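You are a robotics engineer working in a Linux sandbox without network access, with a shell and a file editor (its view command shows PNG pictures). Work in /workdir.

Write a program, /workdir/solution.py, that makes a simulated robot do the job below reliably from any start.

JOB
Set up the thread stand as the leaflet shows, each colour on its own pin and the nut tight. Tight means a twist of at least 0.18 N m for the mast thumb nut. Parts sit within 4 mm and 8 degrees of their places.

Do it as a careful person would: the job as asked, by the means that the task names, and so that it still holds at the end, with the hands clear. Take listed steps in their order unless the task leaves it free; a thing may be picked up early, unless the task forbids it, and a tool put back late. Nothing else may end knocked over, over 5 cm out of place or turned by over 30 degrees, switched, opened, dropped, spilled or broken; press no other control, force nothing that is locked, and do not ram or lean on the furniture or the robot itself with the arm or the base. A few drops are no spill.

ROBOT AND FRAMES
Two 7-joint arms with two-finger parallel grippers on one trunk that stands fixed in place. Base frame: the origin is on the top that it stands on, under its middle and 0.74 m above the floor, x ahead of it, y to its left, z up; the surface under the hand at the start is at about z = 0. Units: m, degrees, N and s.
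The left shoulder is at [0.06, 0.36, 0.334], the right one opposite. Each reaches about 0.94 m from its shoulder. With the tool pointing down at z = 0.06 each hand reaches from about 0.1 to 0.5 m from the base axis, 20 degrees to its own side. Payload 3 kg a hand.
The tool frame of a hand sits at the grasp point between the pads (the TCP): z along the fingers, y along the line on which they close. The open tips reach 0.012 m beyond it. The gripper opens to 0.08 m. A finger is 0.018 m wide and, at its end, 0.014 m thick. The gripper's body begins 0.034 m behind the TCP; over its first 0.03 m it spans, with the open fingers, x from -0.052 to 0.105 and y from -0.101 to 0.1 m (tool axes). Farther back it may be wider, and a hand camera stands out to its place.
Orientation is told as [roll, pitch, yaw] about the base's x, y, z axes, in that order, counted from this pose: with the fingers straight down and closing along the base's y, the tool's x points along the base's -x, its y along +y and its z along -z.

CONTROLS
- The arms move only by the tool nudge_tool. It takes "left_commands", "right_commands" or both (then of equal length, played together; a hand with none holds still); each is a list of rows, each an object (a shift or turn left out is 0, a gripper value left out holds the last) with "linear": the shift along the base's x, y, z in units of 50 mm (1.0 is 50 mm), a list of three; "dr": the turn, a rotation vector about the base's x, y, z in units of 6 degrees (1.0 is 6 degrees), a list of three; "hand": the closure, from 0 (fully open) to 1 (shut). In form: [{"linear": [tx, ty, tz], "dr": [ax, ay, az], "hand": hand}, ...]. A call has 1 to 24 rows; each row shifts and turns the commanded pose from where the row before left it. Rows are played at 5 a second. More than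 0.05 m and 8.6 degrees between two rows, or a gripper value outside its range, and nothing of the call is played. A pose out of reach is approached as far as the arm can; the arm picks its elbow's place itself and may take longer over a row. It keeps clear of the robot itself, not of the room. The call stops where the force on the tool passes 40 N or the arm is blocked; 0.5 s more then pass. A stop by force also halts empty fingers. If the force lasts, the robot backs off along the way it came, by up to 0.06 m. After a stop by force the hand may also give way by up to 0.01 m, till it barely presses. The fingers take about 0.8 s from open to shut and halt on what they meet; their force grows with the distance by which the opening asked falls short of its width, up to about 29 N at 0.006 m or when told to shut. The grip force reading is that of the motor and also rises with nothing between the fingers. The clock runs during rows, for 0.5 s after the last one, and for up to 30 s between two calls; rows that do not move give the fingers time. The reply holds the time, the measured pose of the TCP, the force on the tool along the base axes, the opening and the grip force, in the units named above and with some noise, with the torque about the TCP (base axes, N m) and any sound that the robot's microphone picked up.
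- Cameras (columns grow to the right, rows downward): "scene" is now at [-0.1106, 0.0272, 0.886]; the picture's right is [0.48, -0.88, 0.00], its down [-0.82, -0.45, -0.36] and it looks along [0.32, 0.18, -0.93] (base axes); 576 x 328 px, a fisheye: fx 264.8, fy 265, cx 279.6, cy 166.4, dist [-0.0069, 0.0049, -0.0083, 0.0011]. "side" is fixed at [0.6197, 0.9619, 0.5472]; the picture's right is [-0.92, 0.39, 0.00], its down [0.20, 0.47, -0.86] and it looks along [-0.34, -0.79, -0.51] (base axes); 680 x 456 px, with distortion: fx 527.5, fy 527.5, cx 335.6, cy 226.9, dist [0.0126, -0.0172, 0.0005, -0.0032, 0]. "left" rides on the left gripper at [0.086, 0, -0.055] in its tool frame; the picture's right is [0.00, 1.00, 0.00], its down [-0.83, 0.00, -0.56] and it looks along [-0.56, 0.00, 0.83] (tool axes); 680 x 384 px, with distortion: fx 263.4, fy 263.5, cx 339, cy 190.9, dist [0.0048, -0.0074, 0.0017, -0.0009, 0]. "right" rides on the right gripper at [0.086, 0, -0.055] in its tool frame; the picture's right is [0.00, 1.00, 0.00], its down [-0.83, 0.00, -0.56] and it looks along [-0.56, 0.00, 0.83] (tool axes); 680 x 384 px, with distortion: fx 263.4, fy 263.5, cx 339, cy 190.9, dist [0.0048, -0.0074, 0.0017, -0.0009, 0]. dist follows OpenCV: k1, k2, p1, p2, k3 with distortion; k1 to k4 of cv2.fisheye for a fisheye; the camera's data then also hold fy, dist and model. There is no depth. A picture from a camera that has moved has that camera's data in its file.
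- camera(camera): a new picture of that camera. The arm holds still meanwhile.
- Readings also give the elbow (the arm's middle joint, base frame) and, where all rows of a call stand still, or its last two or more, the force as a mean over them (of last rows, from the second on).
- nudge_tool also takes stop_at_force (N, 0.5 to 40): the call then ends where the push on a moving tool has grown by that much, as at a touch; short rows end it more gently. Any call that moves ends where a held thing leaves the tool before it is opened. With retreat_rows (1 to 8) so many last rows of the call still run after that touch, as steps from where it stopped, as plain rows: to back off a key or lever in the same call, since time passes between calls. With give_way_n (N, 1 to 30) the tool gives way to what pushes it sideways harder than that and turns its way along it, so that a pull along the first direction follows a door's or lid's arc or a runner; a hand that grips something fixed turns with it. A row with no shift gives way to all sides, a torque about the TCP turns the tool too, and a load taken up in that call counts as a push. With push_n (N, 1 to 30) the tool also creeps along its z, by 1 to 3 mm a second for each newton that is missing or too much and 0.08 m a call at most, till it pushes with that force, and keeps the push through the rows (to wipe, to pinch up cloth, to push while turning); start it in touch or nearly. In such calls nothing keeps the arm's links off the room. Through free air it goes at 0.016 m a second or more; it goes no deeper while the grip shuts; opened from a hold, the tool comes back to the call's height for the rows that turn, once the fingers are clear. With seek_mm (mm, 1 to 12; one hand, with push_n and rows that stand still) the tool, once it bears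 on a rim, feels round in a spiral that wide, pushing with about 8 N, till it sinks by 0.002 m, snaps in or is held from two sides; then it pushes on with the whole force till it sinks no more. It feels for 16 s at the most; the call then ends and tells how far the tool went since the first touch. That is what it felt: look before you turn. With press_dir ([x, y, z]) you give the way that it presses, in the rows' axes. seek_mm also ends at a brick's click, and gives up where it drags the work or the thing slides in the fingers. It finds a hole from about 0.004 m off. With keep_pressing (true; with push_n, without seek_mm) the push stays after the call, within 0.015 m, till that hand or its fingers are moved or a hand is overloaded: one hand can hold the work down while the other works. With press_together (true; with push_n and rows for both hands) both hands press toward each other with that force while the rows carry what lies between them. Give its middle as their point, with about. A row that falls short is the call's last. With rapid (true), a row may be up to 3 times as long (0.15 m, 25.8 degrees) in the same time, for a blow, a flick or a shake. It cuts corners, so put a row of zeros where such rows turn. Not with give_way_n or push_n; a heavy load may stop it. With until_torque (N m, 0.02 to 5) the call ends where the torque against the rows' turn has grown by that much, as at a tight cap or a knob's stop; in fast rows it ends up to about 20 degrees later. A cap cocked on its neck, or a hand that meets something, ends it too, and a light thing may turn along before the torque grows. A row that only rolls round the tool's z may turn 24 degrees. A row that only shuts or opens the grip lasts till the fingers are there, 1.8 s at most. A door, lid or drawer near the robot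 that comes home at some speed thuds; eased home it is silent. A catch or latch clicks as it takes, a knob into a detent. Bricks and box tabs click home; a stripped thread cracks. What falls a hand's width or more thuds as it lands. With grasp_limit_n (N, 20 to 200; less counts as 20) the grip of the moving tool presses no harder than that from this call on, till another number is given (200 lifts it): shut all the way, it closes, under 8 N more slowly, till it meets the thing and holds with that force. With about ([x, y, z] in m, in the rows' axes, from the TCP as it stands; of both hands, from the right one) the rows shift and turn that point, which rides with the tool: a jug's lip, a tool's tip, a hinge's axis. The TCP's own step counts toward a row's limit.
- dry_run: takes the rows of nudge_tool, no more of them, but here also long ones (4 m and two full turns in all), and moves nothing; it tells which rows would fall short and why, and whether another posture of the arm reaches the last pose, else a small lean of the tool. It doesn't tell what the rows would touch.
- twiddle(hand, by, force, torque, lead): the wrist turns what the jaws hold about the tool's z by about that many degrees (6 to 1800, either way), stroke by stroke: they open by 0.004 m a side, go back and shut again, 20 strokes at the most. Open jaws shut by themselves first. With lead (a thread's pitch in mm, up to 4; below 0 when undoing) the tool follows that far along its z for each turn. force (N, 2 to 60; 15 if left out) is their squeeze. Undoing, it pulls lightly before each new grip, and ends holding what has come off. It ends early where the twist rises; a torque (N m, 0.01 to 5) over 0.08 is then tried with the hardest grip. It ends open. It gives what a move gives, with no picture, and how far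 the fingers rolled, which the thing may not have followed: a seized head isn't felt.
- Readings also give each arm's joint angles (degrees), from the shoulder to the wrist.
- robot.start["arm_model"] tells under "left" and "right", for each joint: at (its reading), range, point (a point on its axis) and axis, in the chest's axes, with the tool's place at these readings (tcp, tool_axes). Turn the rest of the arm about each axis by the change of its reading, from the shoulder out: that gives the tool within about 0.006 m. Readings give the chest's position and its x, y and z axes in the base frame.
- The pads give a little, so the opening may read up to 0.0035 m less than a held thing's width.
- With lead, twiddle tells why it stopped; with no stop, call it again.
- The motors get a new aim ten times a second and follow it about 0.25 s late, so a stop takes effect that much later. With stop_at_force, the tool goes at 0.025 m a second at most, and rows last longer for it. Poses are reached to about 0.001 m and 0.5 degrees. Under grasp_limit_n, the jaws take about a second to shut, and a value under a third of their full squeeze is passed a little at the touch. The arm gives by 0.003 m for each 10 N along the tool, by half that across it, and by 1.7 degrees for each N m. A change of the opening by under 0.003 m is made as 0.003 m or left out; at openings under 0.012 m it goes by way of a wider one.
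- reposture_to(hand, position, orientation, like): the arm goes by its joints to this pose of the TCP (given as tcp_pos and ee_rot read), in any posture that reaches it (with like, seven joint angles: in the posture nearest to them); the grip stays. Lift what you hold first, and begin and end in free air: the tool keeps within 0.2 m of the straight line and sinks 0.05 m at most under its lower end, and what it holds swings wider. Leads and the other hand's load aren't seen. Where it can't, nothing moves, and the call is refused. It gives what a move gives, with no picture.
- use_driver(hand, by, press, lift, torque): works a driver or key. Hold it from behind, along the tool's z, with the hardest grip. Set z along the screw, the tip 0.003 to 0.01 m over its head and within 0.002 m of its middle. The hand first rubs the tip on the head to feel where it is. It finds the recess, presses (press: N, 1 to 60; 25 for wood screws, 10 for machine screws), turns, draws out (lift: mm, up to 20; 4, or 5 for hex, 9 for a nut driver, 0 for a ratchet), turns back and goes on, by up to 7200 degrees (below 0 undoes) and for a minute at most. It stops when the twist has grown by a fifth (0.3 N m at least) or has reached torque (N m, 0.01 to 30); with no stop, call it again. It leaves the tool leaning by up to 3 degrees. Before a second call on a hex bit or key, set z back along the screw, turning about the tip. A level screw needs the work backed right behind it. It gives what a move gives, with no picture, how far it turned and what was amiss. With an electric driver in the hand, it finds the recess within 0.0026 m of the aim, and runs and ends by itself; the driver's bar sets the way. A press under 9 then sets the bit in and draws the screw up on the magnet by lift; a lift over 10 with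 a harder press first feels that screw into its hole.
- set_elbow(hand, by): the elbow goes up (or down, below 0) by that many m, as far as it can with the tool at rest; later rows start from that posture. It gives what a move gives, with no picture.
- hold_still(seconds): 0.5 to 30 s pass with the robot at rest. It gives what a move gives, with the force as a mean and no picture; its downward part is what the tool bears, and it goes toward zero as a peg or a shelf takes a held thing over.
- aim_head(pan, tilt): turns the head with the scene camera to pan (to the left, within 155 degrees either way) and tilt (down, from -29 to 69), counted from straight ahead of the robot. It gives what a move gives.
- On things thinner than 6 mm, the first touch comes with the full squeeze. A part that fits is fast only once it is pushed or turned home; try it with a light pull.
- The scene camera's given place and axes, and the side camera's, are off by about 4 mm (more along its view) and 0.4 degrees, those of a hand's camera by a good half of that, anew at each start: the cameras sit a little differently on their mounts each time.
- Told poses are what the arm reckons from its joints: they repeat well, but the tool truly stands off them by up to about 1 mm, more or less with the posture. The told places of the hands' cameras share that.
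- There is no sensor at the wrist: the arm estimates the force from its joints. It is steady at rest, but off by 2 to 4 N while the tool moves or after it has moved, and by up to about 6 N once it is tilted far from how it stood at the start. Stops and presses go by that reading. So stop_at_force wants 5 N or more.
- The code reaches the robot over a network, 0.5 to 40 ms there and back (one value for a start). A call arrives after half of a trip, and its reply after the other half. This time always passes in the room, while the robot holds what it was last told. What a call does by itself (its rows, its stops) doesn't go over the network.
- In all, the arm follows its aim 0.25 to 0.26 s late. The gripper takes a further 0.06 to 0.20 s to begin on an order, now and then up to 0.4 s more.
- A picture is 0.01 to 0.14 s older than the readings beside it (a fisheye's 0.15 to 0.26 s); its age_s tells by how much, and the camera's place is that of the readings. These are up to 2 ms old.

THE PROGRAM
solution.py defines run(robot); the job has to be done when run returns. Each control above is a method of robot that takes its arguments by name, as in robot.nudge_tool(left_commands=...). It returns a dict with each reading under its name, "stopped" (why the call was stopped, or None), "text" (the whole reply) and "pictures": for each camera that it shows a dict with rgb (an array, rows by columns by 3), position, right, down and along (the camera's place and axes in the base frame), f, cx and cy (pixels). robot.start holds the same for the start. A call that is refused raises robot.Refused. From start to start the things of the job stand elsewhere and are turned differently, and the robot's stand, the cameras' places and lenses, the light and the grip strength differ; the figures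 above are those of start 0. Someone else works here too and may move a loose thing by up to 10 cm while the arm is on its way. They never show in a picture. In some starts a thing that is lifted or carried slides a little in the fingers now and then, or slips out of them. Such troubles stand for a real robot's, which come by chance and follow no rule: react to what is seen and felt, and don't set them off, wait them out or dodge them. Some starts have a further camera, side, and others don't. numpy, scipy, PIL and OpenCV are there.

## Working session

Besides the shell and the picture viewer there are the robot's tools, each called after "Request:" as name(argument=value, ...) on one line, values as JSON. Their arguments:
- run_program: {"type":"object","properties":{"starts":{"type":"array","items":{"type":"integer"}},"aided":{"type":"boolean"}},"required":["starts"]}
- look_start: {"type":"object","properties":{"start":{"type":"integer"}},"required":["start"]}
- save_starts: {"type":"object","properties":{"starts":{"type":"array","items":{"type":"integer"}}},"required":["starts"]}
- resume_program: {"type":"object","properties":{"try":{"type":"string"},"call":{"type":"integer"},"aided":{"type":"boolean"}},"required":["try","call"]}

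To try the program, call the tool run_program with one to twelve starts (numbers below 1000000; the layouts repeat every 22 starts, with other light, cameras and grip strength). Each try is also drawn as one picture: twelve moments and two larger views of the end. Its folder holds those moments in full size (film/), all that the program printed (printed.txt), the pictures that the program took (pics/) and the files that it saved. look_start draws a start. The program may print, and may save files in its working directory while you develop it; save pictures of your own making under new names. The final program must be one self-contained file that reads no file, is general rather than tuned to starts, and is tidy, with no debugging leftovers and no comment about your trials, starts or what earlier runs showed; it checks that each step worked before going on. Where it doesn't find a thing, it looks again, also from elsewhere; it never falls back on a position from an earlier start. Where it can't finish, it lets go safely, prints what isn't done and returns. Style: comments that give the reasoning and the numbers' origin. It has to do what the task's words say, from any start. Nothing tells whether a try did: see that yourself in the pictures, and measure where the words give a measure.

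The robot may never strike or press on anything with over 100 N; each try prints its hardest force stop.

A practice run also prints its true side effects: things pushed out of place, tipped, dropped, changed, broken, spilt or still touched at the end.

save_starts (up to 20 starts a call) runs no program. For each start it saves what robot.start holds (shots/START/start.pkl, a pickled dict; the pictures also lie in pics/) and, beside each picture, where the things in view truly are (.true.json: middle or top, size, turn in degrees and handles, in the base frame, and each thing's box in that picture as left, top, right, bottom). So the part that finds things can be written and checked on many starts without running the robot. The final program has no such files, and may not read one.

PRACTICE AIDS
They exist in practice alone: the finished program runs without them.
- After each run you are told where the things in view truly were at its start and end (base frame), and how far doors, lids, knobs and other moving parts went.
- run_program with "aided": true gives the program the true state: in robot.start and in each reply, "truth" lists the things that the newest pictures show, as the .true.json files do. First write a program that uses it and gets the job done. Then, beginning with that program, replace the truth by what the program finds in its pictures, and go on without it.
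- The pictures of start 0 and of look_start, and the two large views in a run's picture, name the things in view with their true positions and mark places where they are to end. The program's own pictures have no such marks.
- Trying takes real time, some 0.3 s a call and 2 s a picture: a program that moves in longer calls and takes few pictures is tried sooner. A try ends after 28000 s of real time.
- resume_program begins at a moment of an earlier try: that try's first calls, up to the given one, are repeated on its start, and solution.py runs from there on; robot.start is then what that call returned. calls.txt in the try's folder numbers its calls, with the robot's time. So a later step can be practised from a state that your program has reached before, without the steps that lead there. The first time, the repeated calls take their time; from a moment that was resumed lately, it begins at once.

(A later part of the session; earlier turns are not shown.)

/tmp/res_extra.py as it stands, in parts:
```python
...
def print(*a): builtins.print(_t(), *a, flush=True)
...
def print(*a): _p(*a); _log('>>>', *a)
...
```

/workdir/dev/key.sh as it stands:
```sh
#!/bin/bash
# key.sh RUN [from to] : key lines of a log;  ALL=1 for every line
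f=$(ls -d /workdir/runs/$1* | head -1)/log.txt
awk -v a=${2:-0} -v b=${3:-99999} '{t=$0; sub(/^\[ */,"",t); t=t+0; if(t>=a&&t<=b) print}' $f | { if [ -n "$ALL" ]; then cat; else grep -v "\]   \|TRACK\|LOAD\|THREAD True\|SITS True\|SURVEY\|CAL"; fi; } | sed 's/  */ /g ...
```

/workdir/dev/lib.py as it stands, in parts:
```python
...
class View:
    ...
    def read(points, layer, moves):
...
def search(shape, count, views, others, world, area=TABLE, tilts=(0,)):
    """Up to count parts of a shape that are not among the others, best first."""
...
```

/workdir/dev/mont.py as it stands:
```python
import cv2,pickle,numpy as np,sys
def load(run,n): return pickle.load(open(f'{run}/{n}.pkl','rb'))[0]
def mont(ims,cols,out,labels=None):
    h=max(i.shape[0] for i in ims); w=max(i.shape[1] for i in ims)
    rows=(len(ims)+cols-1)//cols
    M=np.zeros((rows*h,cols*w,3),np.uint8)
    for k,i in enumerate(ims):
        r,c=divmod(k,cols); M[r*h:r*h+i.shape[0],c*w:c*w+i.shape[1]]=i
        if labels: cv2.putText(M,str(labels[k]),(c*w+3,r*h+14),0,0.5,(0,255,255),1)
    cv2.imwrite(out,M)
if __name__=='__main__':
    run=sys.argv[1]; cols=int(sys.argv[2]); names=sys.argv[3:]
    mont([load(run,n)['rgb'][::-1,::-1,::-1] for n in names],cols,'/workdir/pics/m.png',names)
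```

```bash
cd /workdir/dev; ALL=1 W=200 ./key.sh 045 640 900 | grep -v "repos" | head -90
```

```text
[ 642.7 2 c29 p5] look 5
[ 652.0 3 c36 p6] look 6
[ 656.8 3 c39 p7] look 7
[ 656.8 15 c39 p7] PLAN right holder [ 692. -273.6 21.2] tilt 97.3 yaw 179.2 s0.93 -> STAGE cost 13.0
[ 670.5 15 c40 p7] nudge r 13.7s [ 409.2 -129. 194. ] [ -0.1 0.3 -59.9] F[ 2.2 -3. -1.1] gap 61.4 
[ 681.4 17 c47 p8] look 8
[ 686.3 17 c48 p8] nudge r 4.9s [ 698.5 -274.2 114. ] [-16.3 -31. 31.9] F[ 0.8 -1.6 0.3] gap 61.4 stop_at_force=7 
[ 690.5 17 c49 p8] nudge r 4.2s [ 699.1 -273. 65.7] [-16.3 -31. 32.4] F[ 1.2 -1.6 2.3] gap 61.4 stop_at_force=7 
[ 690.5 17 c50 p9] look 9
[ 694.0 17 c51 p9] nudge r 3.5s [ 698.7 -272.6 28.1] [-16.5 -31.2 32.1] F[ 0.5 -0.1 1.6] gap 61.4 stop_at_force=7 
[ 695.5 17 c52 p9] nudge r 1.5s [ 698.7 -272.6 28.2] [-16.5 -31.2 32.1] F[1. 0.3 1.6] gap 41.6 
[ 702.3 17 c53 p9] nudge r 6.8s [ 698.8 -272.8 173.7] [-16.5 -31.2 32.1] F[ 1.7 -0.1 2.3] gap 41.4 stop_at_force=20 
[ 702.3 17 c53 p9] TOOK holder [ 693.6 -274.7 167.2] tilt 97.1 yaw 178.3 s0.70 gap 41.4 lean 132
[ 702.3 22 c53 p9] >>> Once more: the right arm finds no way there.
[ 739.5 26 c65 p10] look 10
[ 744.5 26 c66 p10] nudge r 5.0s [ 438. -117.1 115.7] [ -16.5 -31. -118.1] F[ 2.7 -0.5 0.8] gap 41.4 stop_at_force=7 
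[ 749.4 26 c67 p10] nudge r 4.9s [ 438.2 -117.5 55.9] [ -16.5 -31. -118.1] F[ 4.1 -1.3 0.8] gap 41.4 stop_at_force=7 
[ 750.7 26 c68 p10] nudge r 1.3s [ 438. -117.7 50.9] [ -16.5 -31. -118.1] F[ 4.6 -0.8 0.2] gap 41.4 stop_at_force=7 
[ 753.3 26 c69 p10] nudge r 2.6s [ 438. -116. 36.2] [ -16.7 -31.2 -118.1] F[ 3. -1.1 0.9] gap 41.4 stop_at_force=7 stopped in row 10 (right hand): the force on the tool changed by as mu
[ 755.0 26 c70 p10] hold_ r 1.7s [ 438. -116. 36.2] [ -16.7 -31.2 -118.1] F[ 3.1 -1. 0.6] gap 41.4 seconds=1.2 
[ 756.3 26 c71 p10] nudge r 1.3s [ 438. -116. 36.1] [ -16.7 -31.2 -118.1] F[ 4.1 -1.6 0. ] gap 57.5 
[ 758.4 26 c72 p10] nudge r 2.1s [ 437.9 -115.8 65.9] [ -16.7 -31.2 -118.1] F[ 3.5 -1.5 -1.9] gap 57.5 stop_at_force=7 
[ 758.4 26 c72 p10] PLAN left holder [ 441.6 -111.8 30. ] tilt 97.0 yaw 29.2 s0.70 -> holder for khaki cost 3.8
[ 760.6 26 c73 p10] nudge r 2.2s [ 437.8 -116. 171.8] [ -16.7 -31.1 -118.1] F[ 2.8 -2. -0.9] gap 57.5 
[ 768.5 26 c77 p10] nudge l 1.4s [459.6 640. 279.5] [-0.2 0. -0.2] F[ 0.1 -0.8 -0.5] gap 48.8 
[ 777.8 26 c83 p11] look 11
[ 777.8 27 c83 p11] >>> Once more: a holder is not where it was.
[ 787.9 27 c89 p11] nudge r 1.9s [ 440.1 -559.9 279.9] [-0.1 0. 0.2] F[ 2.2 -0.9 -0.1] gap 80.0 
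[ 794.9 27 c93 p12] look 12
[ 801.6 27 c98 p13] look 13
[ 805.8 28 c101 p14] look 14
[ 805.8 29 c101 p14] PLAN right holder [ 425. -201.1 29.6] tilt 97.0 yaw -85.8 s0.91 -> holder for khaki cost 4.5
[ 808.9 29 c102 p14] nudge r 3.1s [381.6 -58.3 193.9] [ 0.1 0.1 -60. ] F[ 2.5 -3.9 -1.9] gap 49.0 
[ 813.5 29 c105 p15] look 15
[ 818.7 30 c106 p15] nudge r 5.2s [ 423.2 -173.2 104.5] [-0.3 50.6 93.8] F[ 2.2 -0.4 3.3] gap 49.0 stop_at_force=7 
[ 821.6 30 c107 p15] nudge r 2.9s [ 421.8 -173.7 74. ] [-0.1 49.7 93.4] F[ 3.8 -0.2 2.1] gap 49.0 stop_at_force=7 
[ 821.6 30 c108 p16] look 16
[ 826.0 30 c109 p16] nudge r 4.4s [ 421.9 -173.3 24.5] [ 0. 49.3 93.5] F[ 1.5 -0.8 2. ] gap 49.0 stop_at_force=7 
[ 827.3 30 c110 p16] nudge r 1.3s [ 421.8 -173.3 24.5] [ 0. 49.2 93.5] F[ 1.3 -1. 2.3] gap 38.2 
[ 833.8 30 c111 p16] nudge r 6.5s [ 423. -174. 163.1] [ 0. 49.2 93.5] F[ 2.8 -1. -0.3] gap 38.2 stop_at_force=20 
[ 833.8 30 c111 p16] TOOK holder [ 424.7 -202.1 164.9] tilt 93.9 yaw -85.7 s0.50 gap 38.2 lean 45
[ 835.1 30 c112 p16] nudge r 1.3s [ 424. -173.4 178.4] [ 0. 49.2 93.5] F[ 0.9 -0.8 1.5] gap 38.2 
[ 842.8 30 c116 p16] nudge r 2.1s [442.5 -22.4 184.9] [ -0.3 -44.7 -140.4] F[ 3.5 -1.5 0.6] gap 38.2 stop_at_force=7 
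[ 842.8 30 c117 p17] look 17
[ 842.8 30 c117 p17] LOAD 17 0.83 hold [-7.4 0.2 27.8] [-0. 2.6 0.2] moved [-4.3 -0.2 4.1] 
[ 842.8 30 c117 p17] TRACK [17] base [365.4 56.5 -0.2] tilt 0.2 yaw -0.6 s0.80 | 
[ 845.1 30 c118 p17] nudge r 2.3s [425.2 -0.1 184.3] [ -0.4 -44.7 -140.4] F[ 5. -1.6 0.1] gap 38.2 stop_at_force=7 
[ 846.2 30 c119 p17] nudge r 1.1s [428.2 2.2 184.4] [ -0.7 -47.5 -140.2] F[4.8 0. 0.3] gap 38.2 stop_at_force=7 
[ 850.9 30 c120 p17] nudge r 4.7s [428.4 2.7 129.7] [ -0.3 -47.1 -140.4] F[ 3.5 -1.6 2.4] gap 38.2 stop_at_force=7 
[ 850.9 30 c121 p18] look 18
[ 850.9 31 c121 p18] LOAD 18 0.64 hold [ 1.1 -1.3 27.5] [-0. 2.7 0.1] moved [ 1.2 1.3 -2.4] 
[ 850.9 31 c121 p18] TRACK [17, 18] base [365.6 56.8 0. ] tilt 0.3 yaw -0.5 s0.80 | 
[ 852.5 31 c122 p18] nudge r 1.6s [420.5 -1.9 129.8] [ -0.3 -47.1 -139.9] F[ 5.4 0.5 -0.1] gap 38.2 stop_at_force=7 
[ 853.6 31 c123 p18] nudge r 1.1s [421. -1.5 129.5] [ 0.3 -47.3 -140.9] F[ 5.2 -0.3 0.7] gap 38.2 stop_at_force=7 
[ 853.6 31 c124 p19] look 19
[ 853.6 31 c124 p19] LOAD 19 0.72 hold [ 1.2 -1.4 27.6] [-0. 2.7 0. ] moved [ 1.3 1.4 -2.4] 
[ 853.6 31 c124 p19] TRACK [17, 19] base [365.5 56.8 -0.1] tilt 0.2 yaw -0.5 s0.80 | 
[ 855.2 31 c125 p19] nudge r 1.6s [420.8 -1.4 120.7] [ 0.3 -47.3 -140.4] F[ 3.7 -1.5 1.4] gap 38.2 stop_at_force=7 
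[ 857.1 31 c126 p19] nudge r 1.9s [421. -1.5 112.3] [ 0.3 -47.3 -140.4] F[ 2.2 -0.5 0.2] gap 38.2 stop_at_force=7 
[ 861.6 31 c127 p19] nudge r 4.5s [420.9 -1.3 58.3] [ 0.3 -47.3 -140.4] F[1.9 0.2 3.2] gap 38.2 stop_at_force=7 
[ 861.6 31 c127 p19] THREAD True height 6.7 entry 66
[ 863.0 31 c128 p19] nudge r 1.4s [420.9 -1.3 58.3] [ 0.3 -47.3 -140.4] F[1.9 0.1 3.3] gap 49.0 
[ 866.1 31 c129 p19] nudge r 3.1s [420.5 -1.5 114.2] [ 0.3 -47.3 -140.4] F[ 4.9 -1.4 -0.3] gap 49.0 stop_at_force=12 
[ 866.1 31 c130 p20] look 20
[ 866.1 31 c130 p20] TRACK [20] base [366.2 56.9 0.1] tilt 0.3 yaw -0.6 s0.80 | 
[ 866.1 31 c130 p20] SITS True [20] holder [423.5 -1.6 24.6] tilt 0.3 yaw -0.6 s0.90 off [ 1. 0.8 -0.7] 
[ 866.1 31 c130 p20] PLAN right mast [ 483. -245. 9.] tilt 0.0 yaw 0.0 s0.80 -> mast cost 3.5
[ 867.8 31 c131 p20] nudge r 1.7s [420.5 -1.5 114.1] [ 0.3 -47.3 -140.4] F[ 4.9 -1.4 -0.4] gap 21.2 
[ 869.5 31 c132 p20] nudge r 1.7s [420.5 -1.6 189.3] [ 0.3 -47.3 -140.4] F[ 5.2 -0.8 2. ] gap 21.2 
[ 874.2 31 c136 p21] look 21
[ 876.8 31 c137 p21] nudge r 2.6s [ 482.9 -245.3 253.1] [ 0.2 0.1 179.9] F[ 2.8 -1.6 1.3] gap 21.2 stop_at_force=7 
[ 876.8 31 c138 p22] look 22
[ 881.4 31 c139 p22] nudge r 4.6s [ 484.8 -245.5 199.3] [ -0.3 0. 179.9] F[ 2.6 -2.3 2.2] gap 21.2 stop_at_force=7 
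[ 882.7 31 c140 p22] nudge r 1.3s [ 484.8 -245.5 199.3] [ -0.3 0. -179.6] F[ 1.8 -1.8 1.9] gap 9.9 
[ 886.1 31 c141 p22] nudge r 3.4s [ 483.3 -243.8 261.8] [ -0.3 0. -179.6] F[ 1. -1.9 -1.4] gap 9.9 stop_at_force=20 
[ 886.1 31 c141 p22] TOOK mast [ 482.9 -243.8 71.3] tilt 0.0 yaw 0.0 s0.88 gap 9.9 lean 0
[ 887.7 31 c142 p22] nudge r 1.6s [ 482.9 -244. 337.1] [ -0.3 0. -179.6] F[ 3.4 -0.4 -1.2] gap 9.9 
[ 893.9 31 c145 p22] nudge r 2.8s [386.9 36.1 338.7] [ -0.1 0.1 -135.2] F[ 1. -0.4 -1.1] gap 9.9 stop_at_force=7 
[ 893.9 32 c146 p23] look 23
[ 893.9 32 c146 p23] LOAD 23 0.95 hold [ 3.2 1.3 193. ] [0.2 0.4 0. ] moved [-1.6 0.6 2.5] 
[ 893.9 32 c146 p23] TRACK [23] base [366.3 57.2 -0.3] tilt 0.1 yaw -0.5 s0.80 | 
[ 896.1 32 c147 p23] nudge r 2.2s [364.9 57.2 338.4] [ -0.1 0.1 -135.2] F[ 3.4 -2.2 -0.1] gap 9.9 stop_at_force=7 
[ 897.2 32 c148 p23] nudge r 1.1s [368.1 60.4 337.9] [ 0. -0.6 -135.2] F[ 2.2 -1.1 -1.4] gap 9.9 stop_at_force=7 
```

Request:
resume_program(try="044_start235", call=486)

```text
start 235: the program ran to its end; ended at 1636 s after 290 calls; force stops 1, the hardest at 40 N; side effects: none; picture: runs/046_start235/film.png
truly, at the start (base frame, m): thread stand base middle [0.355, 0.15, 0.045], turned -90.0 degrees; cone pad middle [0.151, -0.012, 0.005], turned -124.0 degrees; cone holder middle [0.42, -0.01, 0.033], turned -90.0 degrees; overlock cone middle [0.408, 0.31, 0.067], turned 153.0 degrees; cone pad middle [0.253, -0.1, 0.013], turned -90.0 degrees; cone holder middle [0.397, -0.115, 0.033], turned 11.0 degrees; overlock cone middle [0.231, 0.424, 0.067], turned -79.0 degrees; cone pad middle [0.146, -0.162, 0.005], turned -136.0 degrees; cone holder middle [0.415, -0.185, 0.033], turned -90.0 degrees; overlock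 cone middle [0.304, 0.324, 0.067], turned 93.0 degrees; cone pad middle [0.34, -0.012, 0.013], turned -90.0 degrees; cone holder middle [0.498, -0.048, 0.033], turned 16.0 degrees; overlock cone middle [0.424, 0.423, 0.067], turned -85.0 degrees; square mast middle [0.483, -0.145, 0.118], turned -90.0 degrees; thread guide arm middle [0.32, 0.51, 0.018], turned 0.0 degrees; thread guide arm middle [0.32, 0.56, 0.018], turned 0.0 degrees
truly, at the end (base frame, m): thread stand base middle [0.355, 0.15, 0.045], turned -90.0 degrees; cone pad middle [0.296, 0.092, 0.019], turned -141.0 degrees; cone holder middle [0.297, 0.209, 0.049], turned -71.0 degrees; overlock cone middle [0.413, 0.208, 0.083], turned 113.0 degrees; cone pad middle [0.413, 0.208, 0.019], turned -59.0 degrees; cone holder middle [0.296, 0.092, 0.049], turned 41.0 degrees; overlock cone middle [0.413, 0.091, 0.083], turned -179.0 degrees; cone pad middle [0.413, 0.093, 0.019], turned -103.0 degrees; cone holder middle [0.413, 0.092, 0.049], turned -49.0 degrees; overlock cone middle [0.297, 0.207, 0.083], turned -20.0 degrees; cone pad middle [0.297, 0.209, 0.019], turned -60.0 degrees; cone holder middle [0.413, 0.209, 0.049], turned 56.0 degrees; overlock cone middle [0.296, 0.092, 0.083], turned 155.0 degrees; square mast middle [0.355, 0.15, 0.124], turned -46.0 degrees; thread guide arm middle [0.355, 0.15, 0.217], turned 39.0 degrees; thread guide arm middle [0.354, 0.15, 0.193], turned -46.0 degrees
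[1005.8   39 c49 p9] Once more: the cone has slipped out of the fingers.
[1636.4   95 c275 p47] The thread stand is set up, and its nut is tight.
[1636.4   95 c275 p47] END
```

Request:
resume_program(try="044_start240", call=763)

```text
start 240: the program ran to its end; ended at 2979 s after 572 calls; force stops 0; side effects: ft bin tipped; ft bin was pushed out of place; ft cloth was pushed out of place; picture: runs/047_start240/film.png
truly, at the start (base frame, m): thread stand base middle [0.343, 0.148, 0.045], turned -91.0 degrees; cone pad middle [0.217, -0.014, 0.013], turned 45.0 degrees; cone holder middle [0.376, -0.015, 0.033], turned -179.0 degrees; overlock cone middle [0.456, 0.373, 0.067], turned 150.0 degrees; cone pad middle [0.253, -0.1, 0.013], turned -90.0 degrees; cone holder middle [0.424, -0.074, 0.033], turned 1.0 degrees; overlock cone middle [0.232, 0.422, 0.067], turned 163.0 degrees; cone pad middle [0.137, -0.227, 0.005], turned -42.0 degrees; cone holder middle [0.437, -0.2, 0.033], turned 7.0 degrees; overlock cone middle [0.258, 0.336, 0.067], turned -95.0 degrees; cone pad middle [0.343, -0.177, 0.013], turned 178.0 degrees; cone holder middle [0.485, -0.06, 0.033], turned -90.0 degrees; overlock cone middle [0.354, 0.44, 0.067], turned -64.0 degrees; square mast middle [0.483, -0.145, 0.118], turned -90.0 degrees; thread guide arm middle [0.33, 0.519, 0.018], turned -5.0 degrees; thread guide arm middle [0.334, 0.569, 0.018], turned -5.0 degrees
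truly, at the end (base frame, m): thread stand base middle [0.343, 0.149, 0.045], turned -91.0 degrees; cone pad middle [0.286, 0.207, 0.019], turned 44.0 degrees; cone holder middle [0.286, 0.208, 0.049], turned -159.0 degrees; overlock cone middle [0.402, 0.205, 0.083], turned 99.0 degrees; cone pad middle [0.402, 0.206, 0.019], turned -82.0 degrees; cone holder middle [0.402, 0.206, 0.049], turned 20.0 degrees; overlock cone middle [0.4, 0.09, 0.083], turned 61.0 degrees; cone pad middle [0.401, 0.089, 0.019], turned -114.0 degrees; cone holder middle [0.4, 0.089, 0.049], turned 46.0 degrees; overlock cone middle [0.287, 0.208, 0.083], turned 137.0 degrees; cone pad middle [0.284, 0.092, 0.019], turned -156.0 degrees; cone holder middle [0.284, 0.092, 0.049], turned -50.0 degrees; overlock cone middle [0.284, 0.092, 0.083], turned -155.0 degrees; square mast middle [0.343, 0.149, 0.124], turned -46.0 degrees; thread guide arm middle [0.343, 0.149, 0.217], turned 44.0 degrees; thread guide arm middle [0.343, 0.148, 0.193], turned -45.0 degrees
2   79 c51 p7] Once more: the left arm finds no way there.
[1590.5   86 c57 p7] Once more: the left arm finds no way there.
[1626.8  262 c63 p7] Once more: the left arm finds no way there.
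[1665.7  432 c70 p7] Once more: the left arm finds no way there.
[1682.3  439 c77 p7] Once more: the left arm finds no way there.
[1720.9  617 c84 p7] Once more: the left arm finds no way there.
[1758.9  801 c91 p7] Once more: the left arm finds no way there.
[1799.0 1022 c99 p7] Once more: the left arm finds no way there.
[1852.4 1066 c116 p7] Once more: the left arm finds no way there.
[1892.2 1108 c123 p7] Once more: the left arm finds no way there.
[1939.6 1328 c133 p7] Once more: the left arm finds no way there.
[1984.1 1370 c143 p7] Once more: the left arm finds no way there.
[2036.5 1412 c159 p7] Once more: the left arm finds no way there.
[2075.2 1450 c166 p7] Once more: the left arm finds no way there.
[2118.3 1489 c175 p7] Once more: the left arm finds no way there.
[2157.2 1698 c182 p7] Once more: the left arm finds no way there.
[2205.3 1737 c195 p7] Once more: the left arm finds no way there.
[2244.9 1777 c203 p7] Once more: the left arm finds no way there.
[2286.2 1975 c212 p7] Once more: the left arm finds no way there.
[2323.9 2014 c218 p7] Once more: the left arm finds no way there.
[2366.2 2189 c226 p7] Once more: the left arm finds no way there.
[2408.3 2360 c235 p7] Once more: the left arm finds no way there.
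[2448.6 2398 c243 p7] Once more: the left arm finds no way there.
[2487.2 2437 c250 p7] Once more: the left arm finds no way there.
[2527.6 2793 c258 p7] Once more: the left arm finds no way there.
[2575.1 3124 c272 p7] Once more: the left arm finds no way there.
[2616.1 3320 c280 p7] Once more: the left arm finds no way there.
[2654.0 3486 c287 p7] Once more: the left arm finds no way there.
[2694.3 3662 c295 p7] Once more: the left arm finds no way there.
[2737.0 4044 c303 p7] Once more: the left arm finds no way there.
[2774.7 4249 c309 p7] Once more: the left arm finds no way there.
[2817.3 4627 c317 p7] Once more: the left arm finds no way there.
[2854.3 4988 c324 p7] Once more: the left arm finds no way there.
[2891.6 5365 c330 p7] Once more: the left arm finds no way there.
[2934.5 5578 c338 p7] Once more: the left arm finds no way there.
[2973.5 5947 c345 p7] Once more: the left arm finds no way there.
[2973.5 5947 c345 p7] Stopping: the tries are used up.
[2979.4 5947 c349 p7] Not done: nut, tightening the nut.
[2979.4 5947 c349 p7] END
```

```bash
cd /workdir/dev; ALL=1 W=230 ./key.sh 047 1480 1730 | head -90
```

```text
[1480.0 2 c26 p6] repos r 2.4s [293.3 -77.1 233.3] [ -8.3 16.9 -29.9] F[-0.5 1.2 1.6] gap 80.0 dq [ -0. -17. 11. 21. 4. -19. 33.] err 0.2 rooms [169. 277. 312. 52.] 
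[1481.5 2 c27 p6] repos r 1.5s [ 259.5 -129.5 193.5] [ 0. 0.1 -60.2] F[-2.2 0.2 1.4] gap 80.0 dq [ -0. -17. 11. 21. 4. -19. 33.] err 0.3 rooms [ 60. 271. 319. 52.] 
[1481.5 2 c28 p7] look 7
[1481.5 41 c28 p7] PLAN left nut [ 148.3 -290.2 0.5] tilt 0.0 yaw -0.0 s0.80 -> STAGE cost 13.3
[1513.7 41 c29 p7] repos r 32.2s [ 419.1 -271.1 244.4] [ 2.6 1.6 -28.1] F[ 0.8 0.3 -0.5] gap 80.0 dq [-26. 9. -16. -13. -13. 5. -60.] err 0.7 rooms [ 77. 303. 374. 52.] 
[1515.8 41 c30 p7] repos r 2.1s [ 440.3 -560.5 280. ] [ 0.1 0. -0.1] F[-0.1 2.1 2.2] gap 80.0 dq [-26. 8. -15. -13. -13. 5. -59.] err 0.1 rooms [165. 464. 482. 52.] 
[1517.4 41 c31 p7] repos l 1.6s [555.8 338.7 238.5] [ -1.5 -4.9 -28.8] F[ 1.6 2. -0.7] gap 35.7 dq [-15. 3. -21. 4. -7. -11. -2.] err 5.0 rooms [229. 462. 454. 52.] 
[1518.9 41 c32 p7] repos l 1.5s [448. 45.2 205. ] [ -4.6 -9.8 -55.9] F[ 3.1 0.4 -0.7] gap 35.7 dq [-10. 3. -26. 4. -8. -10. -2.] err 9.5 rooms [196. 323. 390. 52.] 
[1520.9 41 c33 p7] repos l 2.0s [ 337. -149.2 188.4] [ -5.8 -20.3 -96.2] F[ 2.4 0.8 -0.4] gap 35.7 dq [-10. 18. -11. -12. 3. -5. 20.] err 0.4 rooms [222. 162. 243. 52.] 
[1522.2 41 c34 p7] repos l 1.3s [ 152.7 -287.3 163.5] [ -0.1 -31.6 -133.8] F[ 1.5 1.5 -0.8] gap 35.7 dq [-19. 18. -2. -12. 3. -5. 19.] err 1.7 rooms [258. 8. 170. 19.] 
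[1524.1 41 c35 p7] repos l 1.9s [ 151.5 -286.6 162.9] [ -0.1 -31.7 -133.7] F[ 1.7 0. -1.2] gap 35.7 dq [ 8. 6. -7. 0. 17. -0. -11.] err 1.2 rooms [288. 14. 170. 19.] 
[1525.3 41 c36 p7] repos l 1.2s [ 176.1 -260.7 163.4] [ -0.1 -31.9 -133.7] F[ 3.2 -0.9 -1.2] gap 35.7 dq [ -1. -8. 4. 4. -20. -0. 17.] err 1.7 rooms [272. 26. 174. 29.] 
[1526.5 41 c37 p7] repos l 1.2s [ 175.9 -260.8 163.1] [ 0. -31.8 -133.8] F[ 1.9 -0.4 -1.1] gap 35.7 dq [ 7. 6. -6. -0. 17. 0. -12.] err 1.1 rooms [280. 43. 184. 51.] 
[1527.9 41 c38 p7] repos l 1.4s [ 203.3 -226.1 167.6] [ -2.7 -15.8 -151.3] F[ 1.4 1.5 -0.1] gap 35.7 dq [-7. -9. 8. -6. 0. 22. 14.] err 0.1 rooms [291. 47. 137. 52.] 
[1529.2 41 c39 p7] repos l 1.3s [ 176.3 -246.3 161.6] [ -2.6 -25.5 -143.4] F[ 2.3 1.5 -2. ] gap 35.7 dq [-11. -3. 10. 2. -24. -8. 10.] err 0.1 rooms [276. 29. 143. 52.] 
[1530.5 41 c40 p7] repos l 1.3s [ 175.8 -261. 162.9] [ -0.3 -32. -133.9] F[ 3.1 0.2 -2. ] gap 35.7 dq [-11. -3. 10. 2. -24. -8. 10.] err 0.6 rooms [254. 17. 166. 51.] 
[1532.0 41 c41 p7] repos l 1.5s [ 244.6 -304.6 290.4] [ 5.8 -36.4 -124.3] F[ 1.9 -0.4 -2.2] gap 35.7 dq [ 16. -4. -13. -7. 13. 0. -20.] err 0.3 rooms [263. 16. 88. 52.] 
[1533.2 41 c42 p7] repos l 1.2s [ 213.3 -222.7 162.9] [ 0.3 -31.9 -133.9] F[ 1.4 0.7 -1.1] gap 35.7 dq [ 16. 11. -13. 14. 15. -5. 5.] err 0.3 rooms [259. 41. 132. 52.] 
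[1533.2 41 c42 p7] >>> Once more: the left arm finds no way there.
[1533.2 79 c42 p7] PLAN left nut [ 148.3 -290.2 0.5] tilt 0.0 yaw -0.0 s0.80 -> STAGE cost 14.5
[1564.4 79 c43 p7] repos l 31.2s [ 151.5 -286.4 163.2] [ -0.1 -31.9 -133.8] F[ 2.7 0.6 -0.1] gap 35.7 dq [-17. 3. 8. -9. 1. -1. -8.] err 2.2 rooms [268. 8. 170. 19.] 
[1565.4 79 c44 p7] repos l 1.0s [ 176.1 -261. 163.5] [ 0.1 -32. -133.8] F[ 1.5 0.5 -0.5] gap 35.7 dq [ 6. -2. -2. 4. -3. 0. 5.] err 1.7 rooms [272. 39. 184. 51.] 
[1566.6 79 c45 p7] repos l 1.2s [ 151.6 -286.4 163.4] [ 0. -31.9 -133.8] F[ 2.5 0.1 -1.7] gap 35.7 dq [ 0. 7. -3. -4. 17. 0. -15.] err 0.4 rooms [284. 20. 170. 19.] 
[1567.6 79 c46 p7] repos l 1.0s [ 175.9 -260.9 163.8] [ 0.1 -32. -133.8] F[ 2.1 0.1 -0.8] gap 35.7 dq [ 7. -1. -3. 4. -0. -0. 3.] err 0.2 rooms [287. 32. 176. 35.] 
[1568.8 79 c47 p7] repos l 1.2s [ 257.3 -307.3 280.7] [ 12.3 -26. -134.6] F[ 1.1 1. -1.2] gap 35.7 dq [ -9. -14. 11. -12. -7. 8. 2.] err 0.3 rooms [292. 29. 75. 52.] 
[1570.5 79 c48 p7] repos l 1.7s [ 175.9 -261. 163.2] [ 0.1 -32.1 -133.8] F[ 2.8 0.5 -0.8] gap 35.7 dq [-20. -1. 18. 10. -39. -3. 30.] err 0.7 rooms [254. 17. 95. 51.] 
[1572.0 79 c49 p7] repos l 1.5s [ 268. -262.6 210.1] [ 10.7 -31.2 -141.3] F[ 1. 0.4 -2. ] gap 35.7 dq [ 17. -0. -10. -3. 11. -0. 3.] err 1.1 rooms [259. 32. 136. 52.] 
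[1573.2 79 c50 p7] repos l 1.2s [ 363.9 -245.7 265.8] [ 22. -26.9 -147.6] F[ 3.3 -1.3 -1.7] gap 35.7 dq [16. -0. -9. -2. 10. -0. 3.] err 1.4 rooms [272. 95. 113. 52.] 
[1575.2 79 c51 p7] repos l 2.0s [ 213.8 -222.7 163. ] [ 0. -31.9 -133.9] F[ 2.3 0.6 -1.2] gap 35.7 dq [ -2. 7. -6. 12. 4. -4. -18.] err 0.2 rooms [259. 83. 149. 52.] 
[1575.2 79 c51 p7] >>> Once more: the left arm finds no way there.
[1575.2 86 c51 p7] PLAN left nut [ 148.3 -290.2 0.5] tilt 0.0 yaw -0.0 s0.80 -> STAGE cost 9.8
[1584.0 86 c52 p7] repos l 8.8s [ 149. -290. 163.8] [ 0.1 -26.1 -129.9] F[ 1.2 0.8 -1.6] gap 35.7 dq [-16. 5. 6. -10. 23. 1. -30.] err 0.2 rooms [275. 2. 160. 11.] 
[1585.0 86 c53 p7] repos l 1.0s [ 148.5 -289.7 163.1] [ 0. -25.9 -139.9] F[ 3. 2. -0.4] gap 35.7 dq [ 1. 2. -2. -3. -2. 6. 12.] err 0.4 rooms [301. 0. 146. 18.] 
[1586.9 86 c54 p7] repos l 1.9s [ 166.4 -268.6 162.7] [ 0. -26.1 -130. ] F[ 2.4 -0.1 -1.3] gap 35.7 dq [ -4. -8. 7. 7. -14. -7. 2.] err 1.0 rooms [280. 9. 158. 27.] 
[1588.0 86 c55 p7] repos l 1.1s [ 169.9 -271.9 163.5] [ 0. -26. -140.1] F[ 0.5 2. -1.6] gap 35.7 dq [-0. 1. 1. -4. -3. 7. 12.] err 0.8 rooms [285. 16. 153. 39.] 
[1589.0 86 c56 p7] repos l 1.0s [ 172.5 -276.3 163.1] [ 0. -26. -150.] F[ 0.9 0.3 -0.9] gap 35.7 dq [-2. 2. 2. -5. -1. 7. 10.] err 0.6 rooms [292. 11. 136. 39.] 
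[1590.5 86 c57 p7] repos l 1.5s [ 166.5 -268.6 163.2] [ 0.1 -26.1 -129.9] F[ 1.7 1.7 -1.6] gap 35.7 dq [ 9. 1. -8. 8. 17. -13. -32.] err 0.2 rooms [292. 20. 152. 38.] 
[1590.5 86 c57 p7] >>> Once more: the left arm finds no way there.
[1590.5 262 c57 p7] PLAN left nut [ 148.3 -290.2 0.5] tilt 0.0 yaw -0.0 s0.80 -> STAGE cost 11.3
[1621.5 262 c58 p7] repos l 31.0s [ 148.4 -290.6 163.1] [ 0. -26.1 -130. ] F[ 2. 1.4 -1.3] gap 35.7 dq [-5. 1. 3. -4. 0. 1. -2.] err 0.5 rooms [298. 2. 159. 11.] 
[1622.5 262 c59 p7] repos l 1.0s [ 148. -290.5 162.6] [ 0.2 -26.1 -140.1] F[2.3 1.3 0.1] gap 35.7 dq [ 1. 2. -1. -3. -3. 6. 12.] err 0.6 rooms [301. 0. 146. 18.] 
[1623.6 262 c60 p7] repos l 1.1s [ 166. -268.2 162.7] [ 0. -25.8 -129.9] F[ 0.4 -0.4 1.7] gap 35.7 dq [ 4. -4. -1. 6. 1. -6. -9.] err 0.3 rooms [292. 15. 157. 27.] 
[1624.7 262 c61 p7] repos l 1.1s [ 166.2 -268.2 162.6] [ 0. -25.9 -129.9] F[1.3 1.1 0.6] gap 35.7 dq [ -8. -5. 8. 0. -16. -1. 11.] err 1.5 rooms [280. 20. 169. 37.] 
[1625.7 262 c62 p7] repos l 1.0s [ 170. -272.4 162.7] [ 0.1 -25.9 -140. ] F[ 0.9 1. -1.5] gap 35.7 dq [-1. 1. 1. -4. -3. 7. 13.] err 1.6 rooms [285. 16. 153. 39.] 
[1626.8 262 c63 p7] repos l 1.1s [ 170.3 -271.9 162.7] [ 0. -26.1 -140. ] F[ 0.8 0.1 -0.4] gap 35.7 dq [ 8. 5. -8. -0. 13. 1. -9.] err 0.4 rooms [291. 21. 153. 37.] 
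[1626.8 262 c63 p7] >>> Once more: the left arm finds no way there.
[1626.8 432 c63 p7] PLAN left nut [ 148.3 -290.2 0.5] tilt 0.0 yaw -0.0 s0.80 -> STAGE cost 11.3
[1657.9 432 c64 p7] repos l 31.1s [ 148. -290.9 163.4] [ -0.4 -32. -150. ] F[ 2.4 1.4 -2. ] gap 35.7 dq [-0. 6. -3. -5. -4. 4. 12.] err 0.5 rooms [299. 8. 143. 14.] 
[1659.1 432 c65 p7] repos l 1.2s [ 178.4 -272.4 163.5] [ -0.4 -32.1 -149.8] F[ 2.4 0. -0.9] gap 35.7 dq [ -4. -8. 8. 2. -17. 1. 14.] err 1.0 rooms [287. 17. 143. 30.] 
[1660.2 432 c66 p7] repos l 1.1s [ 179.1 -272.8 163.5] [ 0.2 -32. -150.1] F[ 2.4 0.5 -0.4] gap 35.7 dq [ 8. 7. -9. 0. 15. -1. -10.] err 0.3 rooms [293. 33. 146. 48.] 
[1661.4 432 c67 p7] repos l 1.2s [ 224.2 -245.9 163.2] [ -0.2 -32.1 -149.9] F[ 1.2 0.4 -1.6] gap 35.7 dq [ -2. -8. 8. 1. -17. 3. 15.] err 0.7 rooms [284. 54. 152. 52.] 
[1662.5 432 c68 p7] repos l 1.1s [ 225. -246.3 163.5] [ -0.2 -31.9 -149.9] F[ 1.1 1.4 -0.7] gap 35.7 dq [ 8. 7. -9. 0. 15. -0. -10.] err 0.2 rooms [290. 77. 160. 52.] 
[1664.0 432 c69 p7] repos l 1.5s [ 225.4 -334. 221. ] [ -5.9 -37.6 -120.8] F[ 0.6 -1.1 -0.3] gap 35.7 dq [-14. -3. 8. -10. -14. -8. -18.] err 0.4 rooms [298. 13. 103. 46.] 
[1665.7 432 c70 p7] repos l 1.7s [ 225.4 -246. 163. ] [ 0. -31.8 -150. ] F[1.9 0.4 0.8] gap 35.7 dq [-19. -13. 27. 9. -25. 13. 44.] err 1.9 rooms [270. 27. 117. 49.] 
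[1665.7 432 c70 p7] >>> Once more: the left arm finds no way there.
[1665.7 439 c70 p7] PLAN left nut [ 148.3 -290.2 0.5] tilt 0.0 yaw -0.0 s0.80 -> STAGE cost 12.8
[1674.6 439 c71 p7] repos l 8.9s [ 393.4 -249.1 279.8] [ 19.4 -16.2 -153.3] F[ 1.8 0.3 -0.6] gap 35.7 dq [15. -5. -6. -7. 21. -6. -6.] err 0.9 rooms [280. 83. 90. 52.] 
[1676.7 439 c72 p7] repos l 2.1s [ 147.6 -290.3 162.6] [ 0. -26.1 -130.2] F[ 2.6 0.6 -0.1] gap 35.7 dq [ -2. 15. -18. 10. 22. -13. -52.] err 0.2 rooms [298. 2. 99. 11.] 
[1677.8 439 c73 p7] repos l 1.1s [ 148.3 -290.6 162.9] [ 0.1 -26. -140.1] F[2.5 1.4 0.3] gap 35.7 dq [ 1. 2. -2. -3. -2. 6. 12.] err 0.9 rooms [301. 0. 146. 18.] 
[1679.1 439 c74 p7] repos l 1.3s [ 173.1 -276. 162.6] [ 0. -26.1 -150.1] F[ 1.5 -0.2 -0.8] gap 35.7 dq [ -5. -5. 8. -1. -17. 7. 23.] err 0.3 rooms [292. 5. 136. 32.] 
[1680.1 439 c75 p7] repos l 1.0s [ 170.3 -271.7 163. ] [ 0. -26. -139.9] F[ 2.6 1. -1.2] gap 35.7 dq [ 1. -2. -1. 5. 0. -7. -10.] err 0.8 rooms [285. 16. 153. 39.] 
[1681.2 439 c76 p7] repos l 1.1s [ 166.6 -268.9 163.2] [ -0.1 -26. -130. ] F[ 1.9 0.1 -0.7] gap 35.7 dq [ -1. -2. 0. 4. 1. -7. -11.] err 0.8 rooms [280. 20. 169. 38.] 
[1682.3 439 c77 p7] repos l 1.1s [ 172.3 -276.3 163.2] [ -0.3 -26. -150.3] F[1.9 0.8 0. ] gap 35.7 dq [ 8. 9. -8. -8. 11. 14. 13.] err 0.6 rooms [292. 17. 136. 36.] 
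[1682.3 439 c77 p7] >>> Once more: the left arm finds no way there.
[1682.3 617 c77 p7] PLAN left nut [ 148.3 -290.2 0.5] tilt 0.0 yaw -0.0 s0.80 -> STAGE cost 12.8
[1713.2 617 c78 p7] repos l 30.9s [ 148.7 -290.9 163.5] [ -0.2 -31.8 -150.1] F[1.7 0.8 0. ] gap 35.7 dq [ 1. 4. -3. -0. -3. -3. 2.] err 0.5 rooms [301. 8. 142. 14.] 
[1714.3 617 c79 p7] repos l 1.1s [ 178.6 -272.6 162.9] [ -0.2 -32.1 -150. ] F[ 1.3 0.2 -0.4] gap 35.7 dq [ -4. -8. 8. 2. -17. 1. 14.] err 1.2 rooms [287. 16. 143. 30.] 
[1715.5 617 c80 p7] repos l 1.2s [ 178.7 -272.5 162.9] [ -0.1 -31.9 -150.1] F[ 2.1 0.7 -0.7] gap 35.7 dq [ 8. 6. -8. 0. 15. -0. -10.] err 0.5 rooms [293. 32. 146. 47.] 
[1716.8 617 c81 p7] repos l 1.3s [ 224.8 -245.8 163.5] [ 0. -32.2 -150.2] F[ 1.1 1.1 -0.3] gap 35.7 dq [ -2. -8. 8. 2. -17. 2. 15.] err 0.8 rooms [284. 54. 151. 52.] 
[1717.9 617 c82 p7] repos l 1.1s [ 225.1 -245.8 163.5] [ 0. -31.9 -150.1] F[ 1.4 -0.2 -0.7] gap 35.7 dq [ 8. 7. -9. 0. 15. -0. -10.] err 0.2 rooms [290. 78. 160. 52.] 
[1719.6 617 c83 p7] repos l 1.7s [ 327. -284.3 250.2] [ 4.9 -39.6 -124.8] F[ 3.1 -0.8 -0.8] gap 35.7 dq [-11. -14. 17. -6. -36. -8. 5.] err 0.9 rooms [279. 87. 106. 52.] 
[1720.9 617 c84 p7] repos l 1.3s [ 225.5 -245.5 163. ] [ 0.1 -31.8 -150.2] F[1.6 0. 0.2] gap 35.7 dq [-22. -2. 19. 4. -4. 14. 21.] err 1.8 rooms [270. 54. 113. 52.] 
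[1720.9 617 c84 p7] >>> Once more: the left arm finds no way there.
[1720.9 801 c84 p7] PLAN left nut [ 148.3 -290.2 0.5] tilt 0.0 yaw -0.0 s0.80 -> STAGE cost 14.3
```

View /workdir/runs/047_start240/film.png

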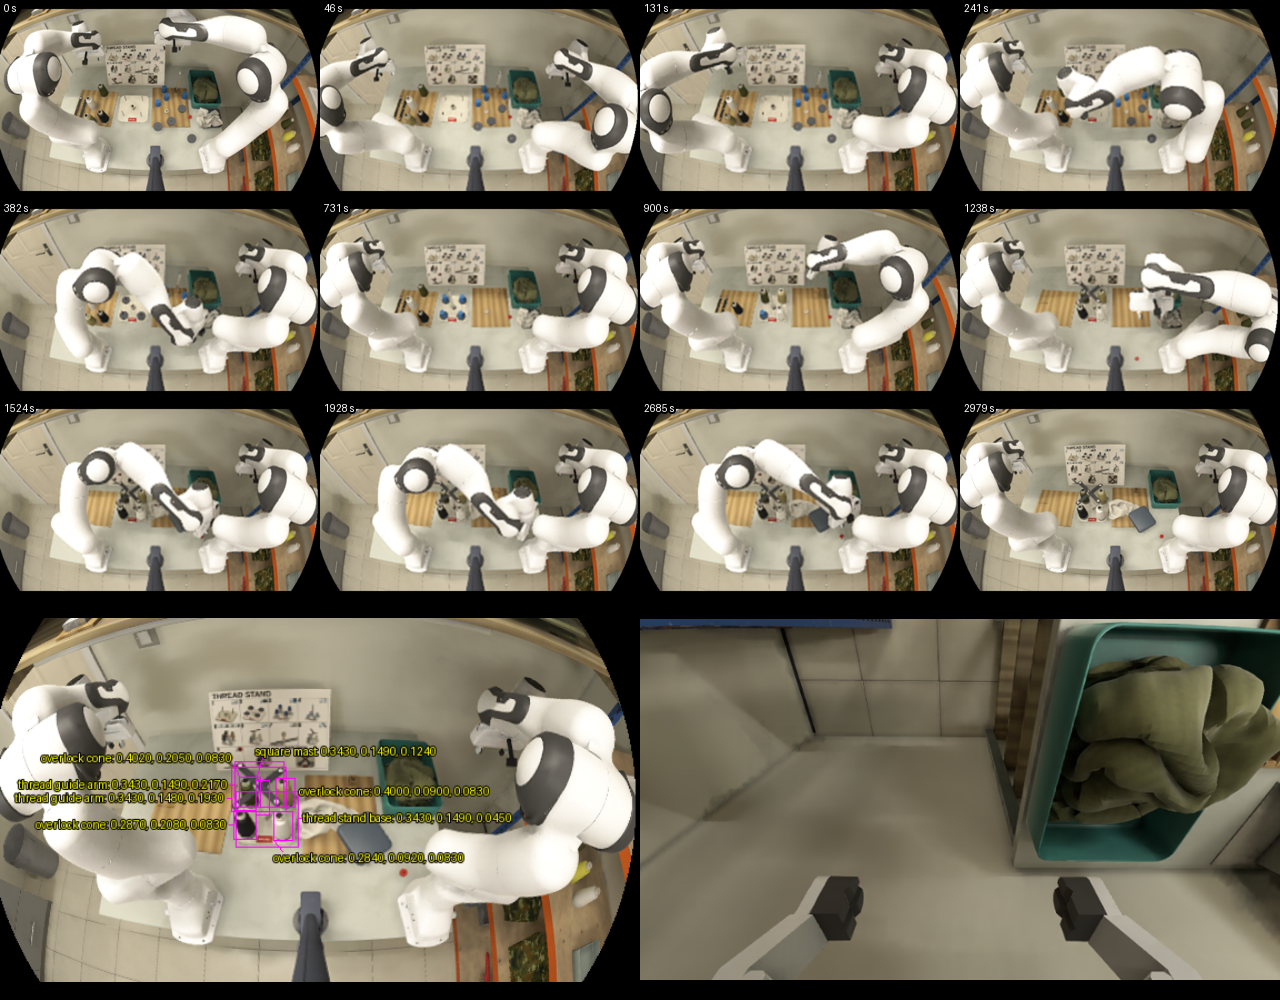

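```bash
cd /workdir/dev; python3 - <<'EOF'
import re
L=open('/workdir/runs/047_start240/log.txt').read().split('\n')
for l in L:
    m=re.search(r'(repos|nudge|hold_) (\w) ([\d.]+)s \[([^\]]*)\] \[([^\]]*)\] F\[([^\]]*)\]',l)
    if m:
        p=[float(x) for x in m[4].split()];F=[float(x) for x in m[6].split()]
        e=re.search(r'err ([\d.]+)',l)
        if p[2]<155 or max(map(abs,F))>6 or 'heard' in l or 'stopped' in l or (e and float(e[1])>6) or m[1]!='repos': print(re.sub(' +',' ',l)[:260])
    elif 'REFUSED' in l or 'SHORT' in l: print(re.sub(' +',' ',l)[:260])
EOF
ls ../runs/047_start240/film
```

```text
[1443.9 1 c1 p0] nudge r 1.8s [348.1 1. 222.7] [ 4.7 0.2 102.7] F[-1.9 1. 0.1] gap 80.0 
[1447.3 1 c3 p0] repos r 1.2s [281.6 94.9 235.5] [-0.4 0. 40. ] F[-1.6 1. -0.2] gap 80.0 dq [18. 11. 0. 2. -6. 7. 21.] err 11.8 rooms [250. 103. 199. 52.] 
[1518.9 41 c32 p7] repos l 1.5s [448. 45.2 205. ] [ -4.6 -9.8 -55.9] F[ 3.1 0.4 -0.7] gap 35.7 dq [-10. 3. -26. 4. -8. -10. -2.] err 9.5 rooms [196. 323. 390. 52.] 
[1842.3 1065 c109 p7] REFUSED reposture_to left it found no way there; nothing moved [ 170.7 -266.8 163. ] q [-56. 25. -22. 118. -28. 28. 82.] rooms [253. 4. 165. 42.]
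[2018.6 1411 c147 p7] REFUSED reposture_to left it found no way there; nothing moved [ 150.4 -286.8 163. ] q [-35. 35. -46. 118. 15. 19. 38.] rooms [290. 2. 164. 9.]
[2189.9 1737 c185 p7] REFUSED reposture_to left it found no way there; nothing moved [ 150.4 -286.8 163. ] q [-35. 35. -46. 118. 15. 19. 38.] rooms [290. 2. 164. 8.]
[2568.1 3124 c266 p7] REFUSED reposture_to left it found no way there; nothing moved [ 207.8 -280.2 242.9] q [-56. 17. -21. 121. 9. 18. 42.] rooms [287. 0. 117. 28.]
[2851.7 4988 c322 p7] REFUSED reposture_to left it found no way there; nothing moved [ 194.6 -258.8 162.5] q [-61. 26. -15. 113. -21. 38. 88.] rooms [277. 9. 138. 52.]
[2969.4 5947 c343 p7] REFUSED reposture_to left it found no way there; nothing moved [ 194.6 -258.8 162.5] q [-61. 26. -15. 113. -21. 38. 88.] rooms [277. 9. 60. 52.]
00_0s.png
01_46s.png
02_131s.png
03_241s.png
04_382s.png
05_731s.png
06_900s.png
07_1238s.png
08_1524s.png
09_1928s.png
10_2685s.png
11_2979s.png
```

```bash
cd /workdir/dev; python3 - <<'EOF'
import re
L=open('/workdir/runs/047_start240/log.txt').read().split('\n')
for l in L:
    m=re.search(r'^\[ *([\d.]+) .*(repos) (\w) ([\d.]+)s \[([^\]]*)\] \[([^\]]*)\] F\[([^\]]*)\]',l)
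    if m and 1900<float(m[1])<2700:
        d=float(m[4])
        if 2.3<d<25 or d>33.2: print(re.sub(' +',' ',l)[:200])
import cv2,glob
from mont import mont
fs=sorted(glob.glob('/workdir/runs/047_start240/film/*.png'))[7:]
ims=[cv2.imread(f) for f in fs];print(ims[0].shape)
h,w=ims[0].shape[:2]
ims=[cv2.resize(i[int(h*.25):int(h*.9),int(w*.3):int(w*.8)],None,fx=560/(w*.5),fy=560/(w*.5),interpolation=cv2.INTER_CUBIC) for i in ims]
mont(ims,3,'/workdir/pics/m.png',[f.split('/')[-1] for f in fs])
EOF
grep -n "" ../runs/047_start240/calls.txt | tail -3
```

```text
(400, 640, 3)
1327:1327 2976.2 s reposture_to
1328:1328 2977.9 s reposture_to
1329:1329 2979.4 s reposture_to
```

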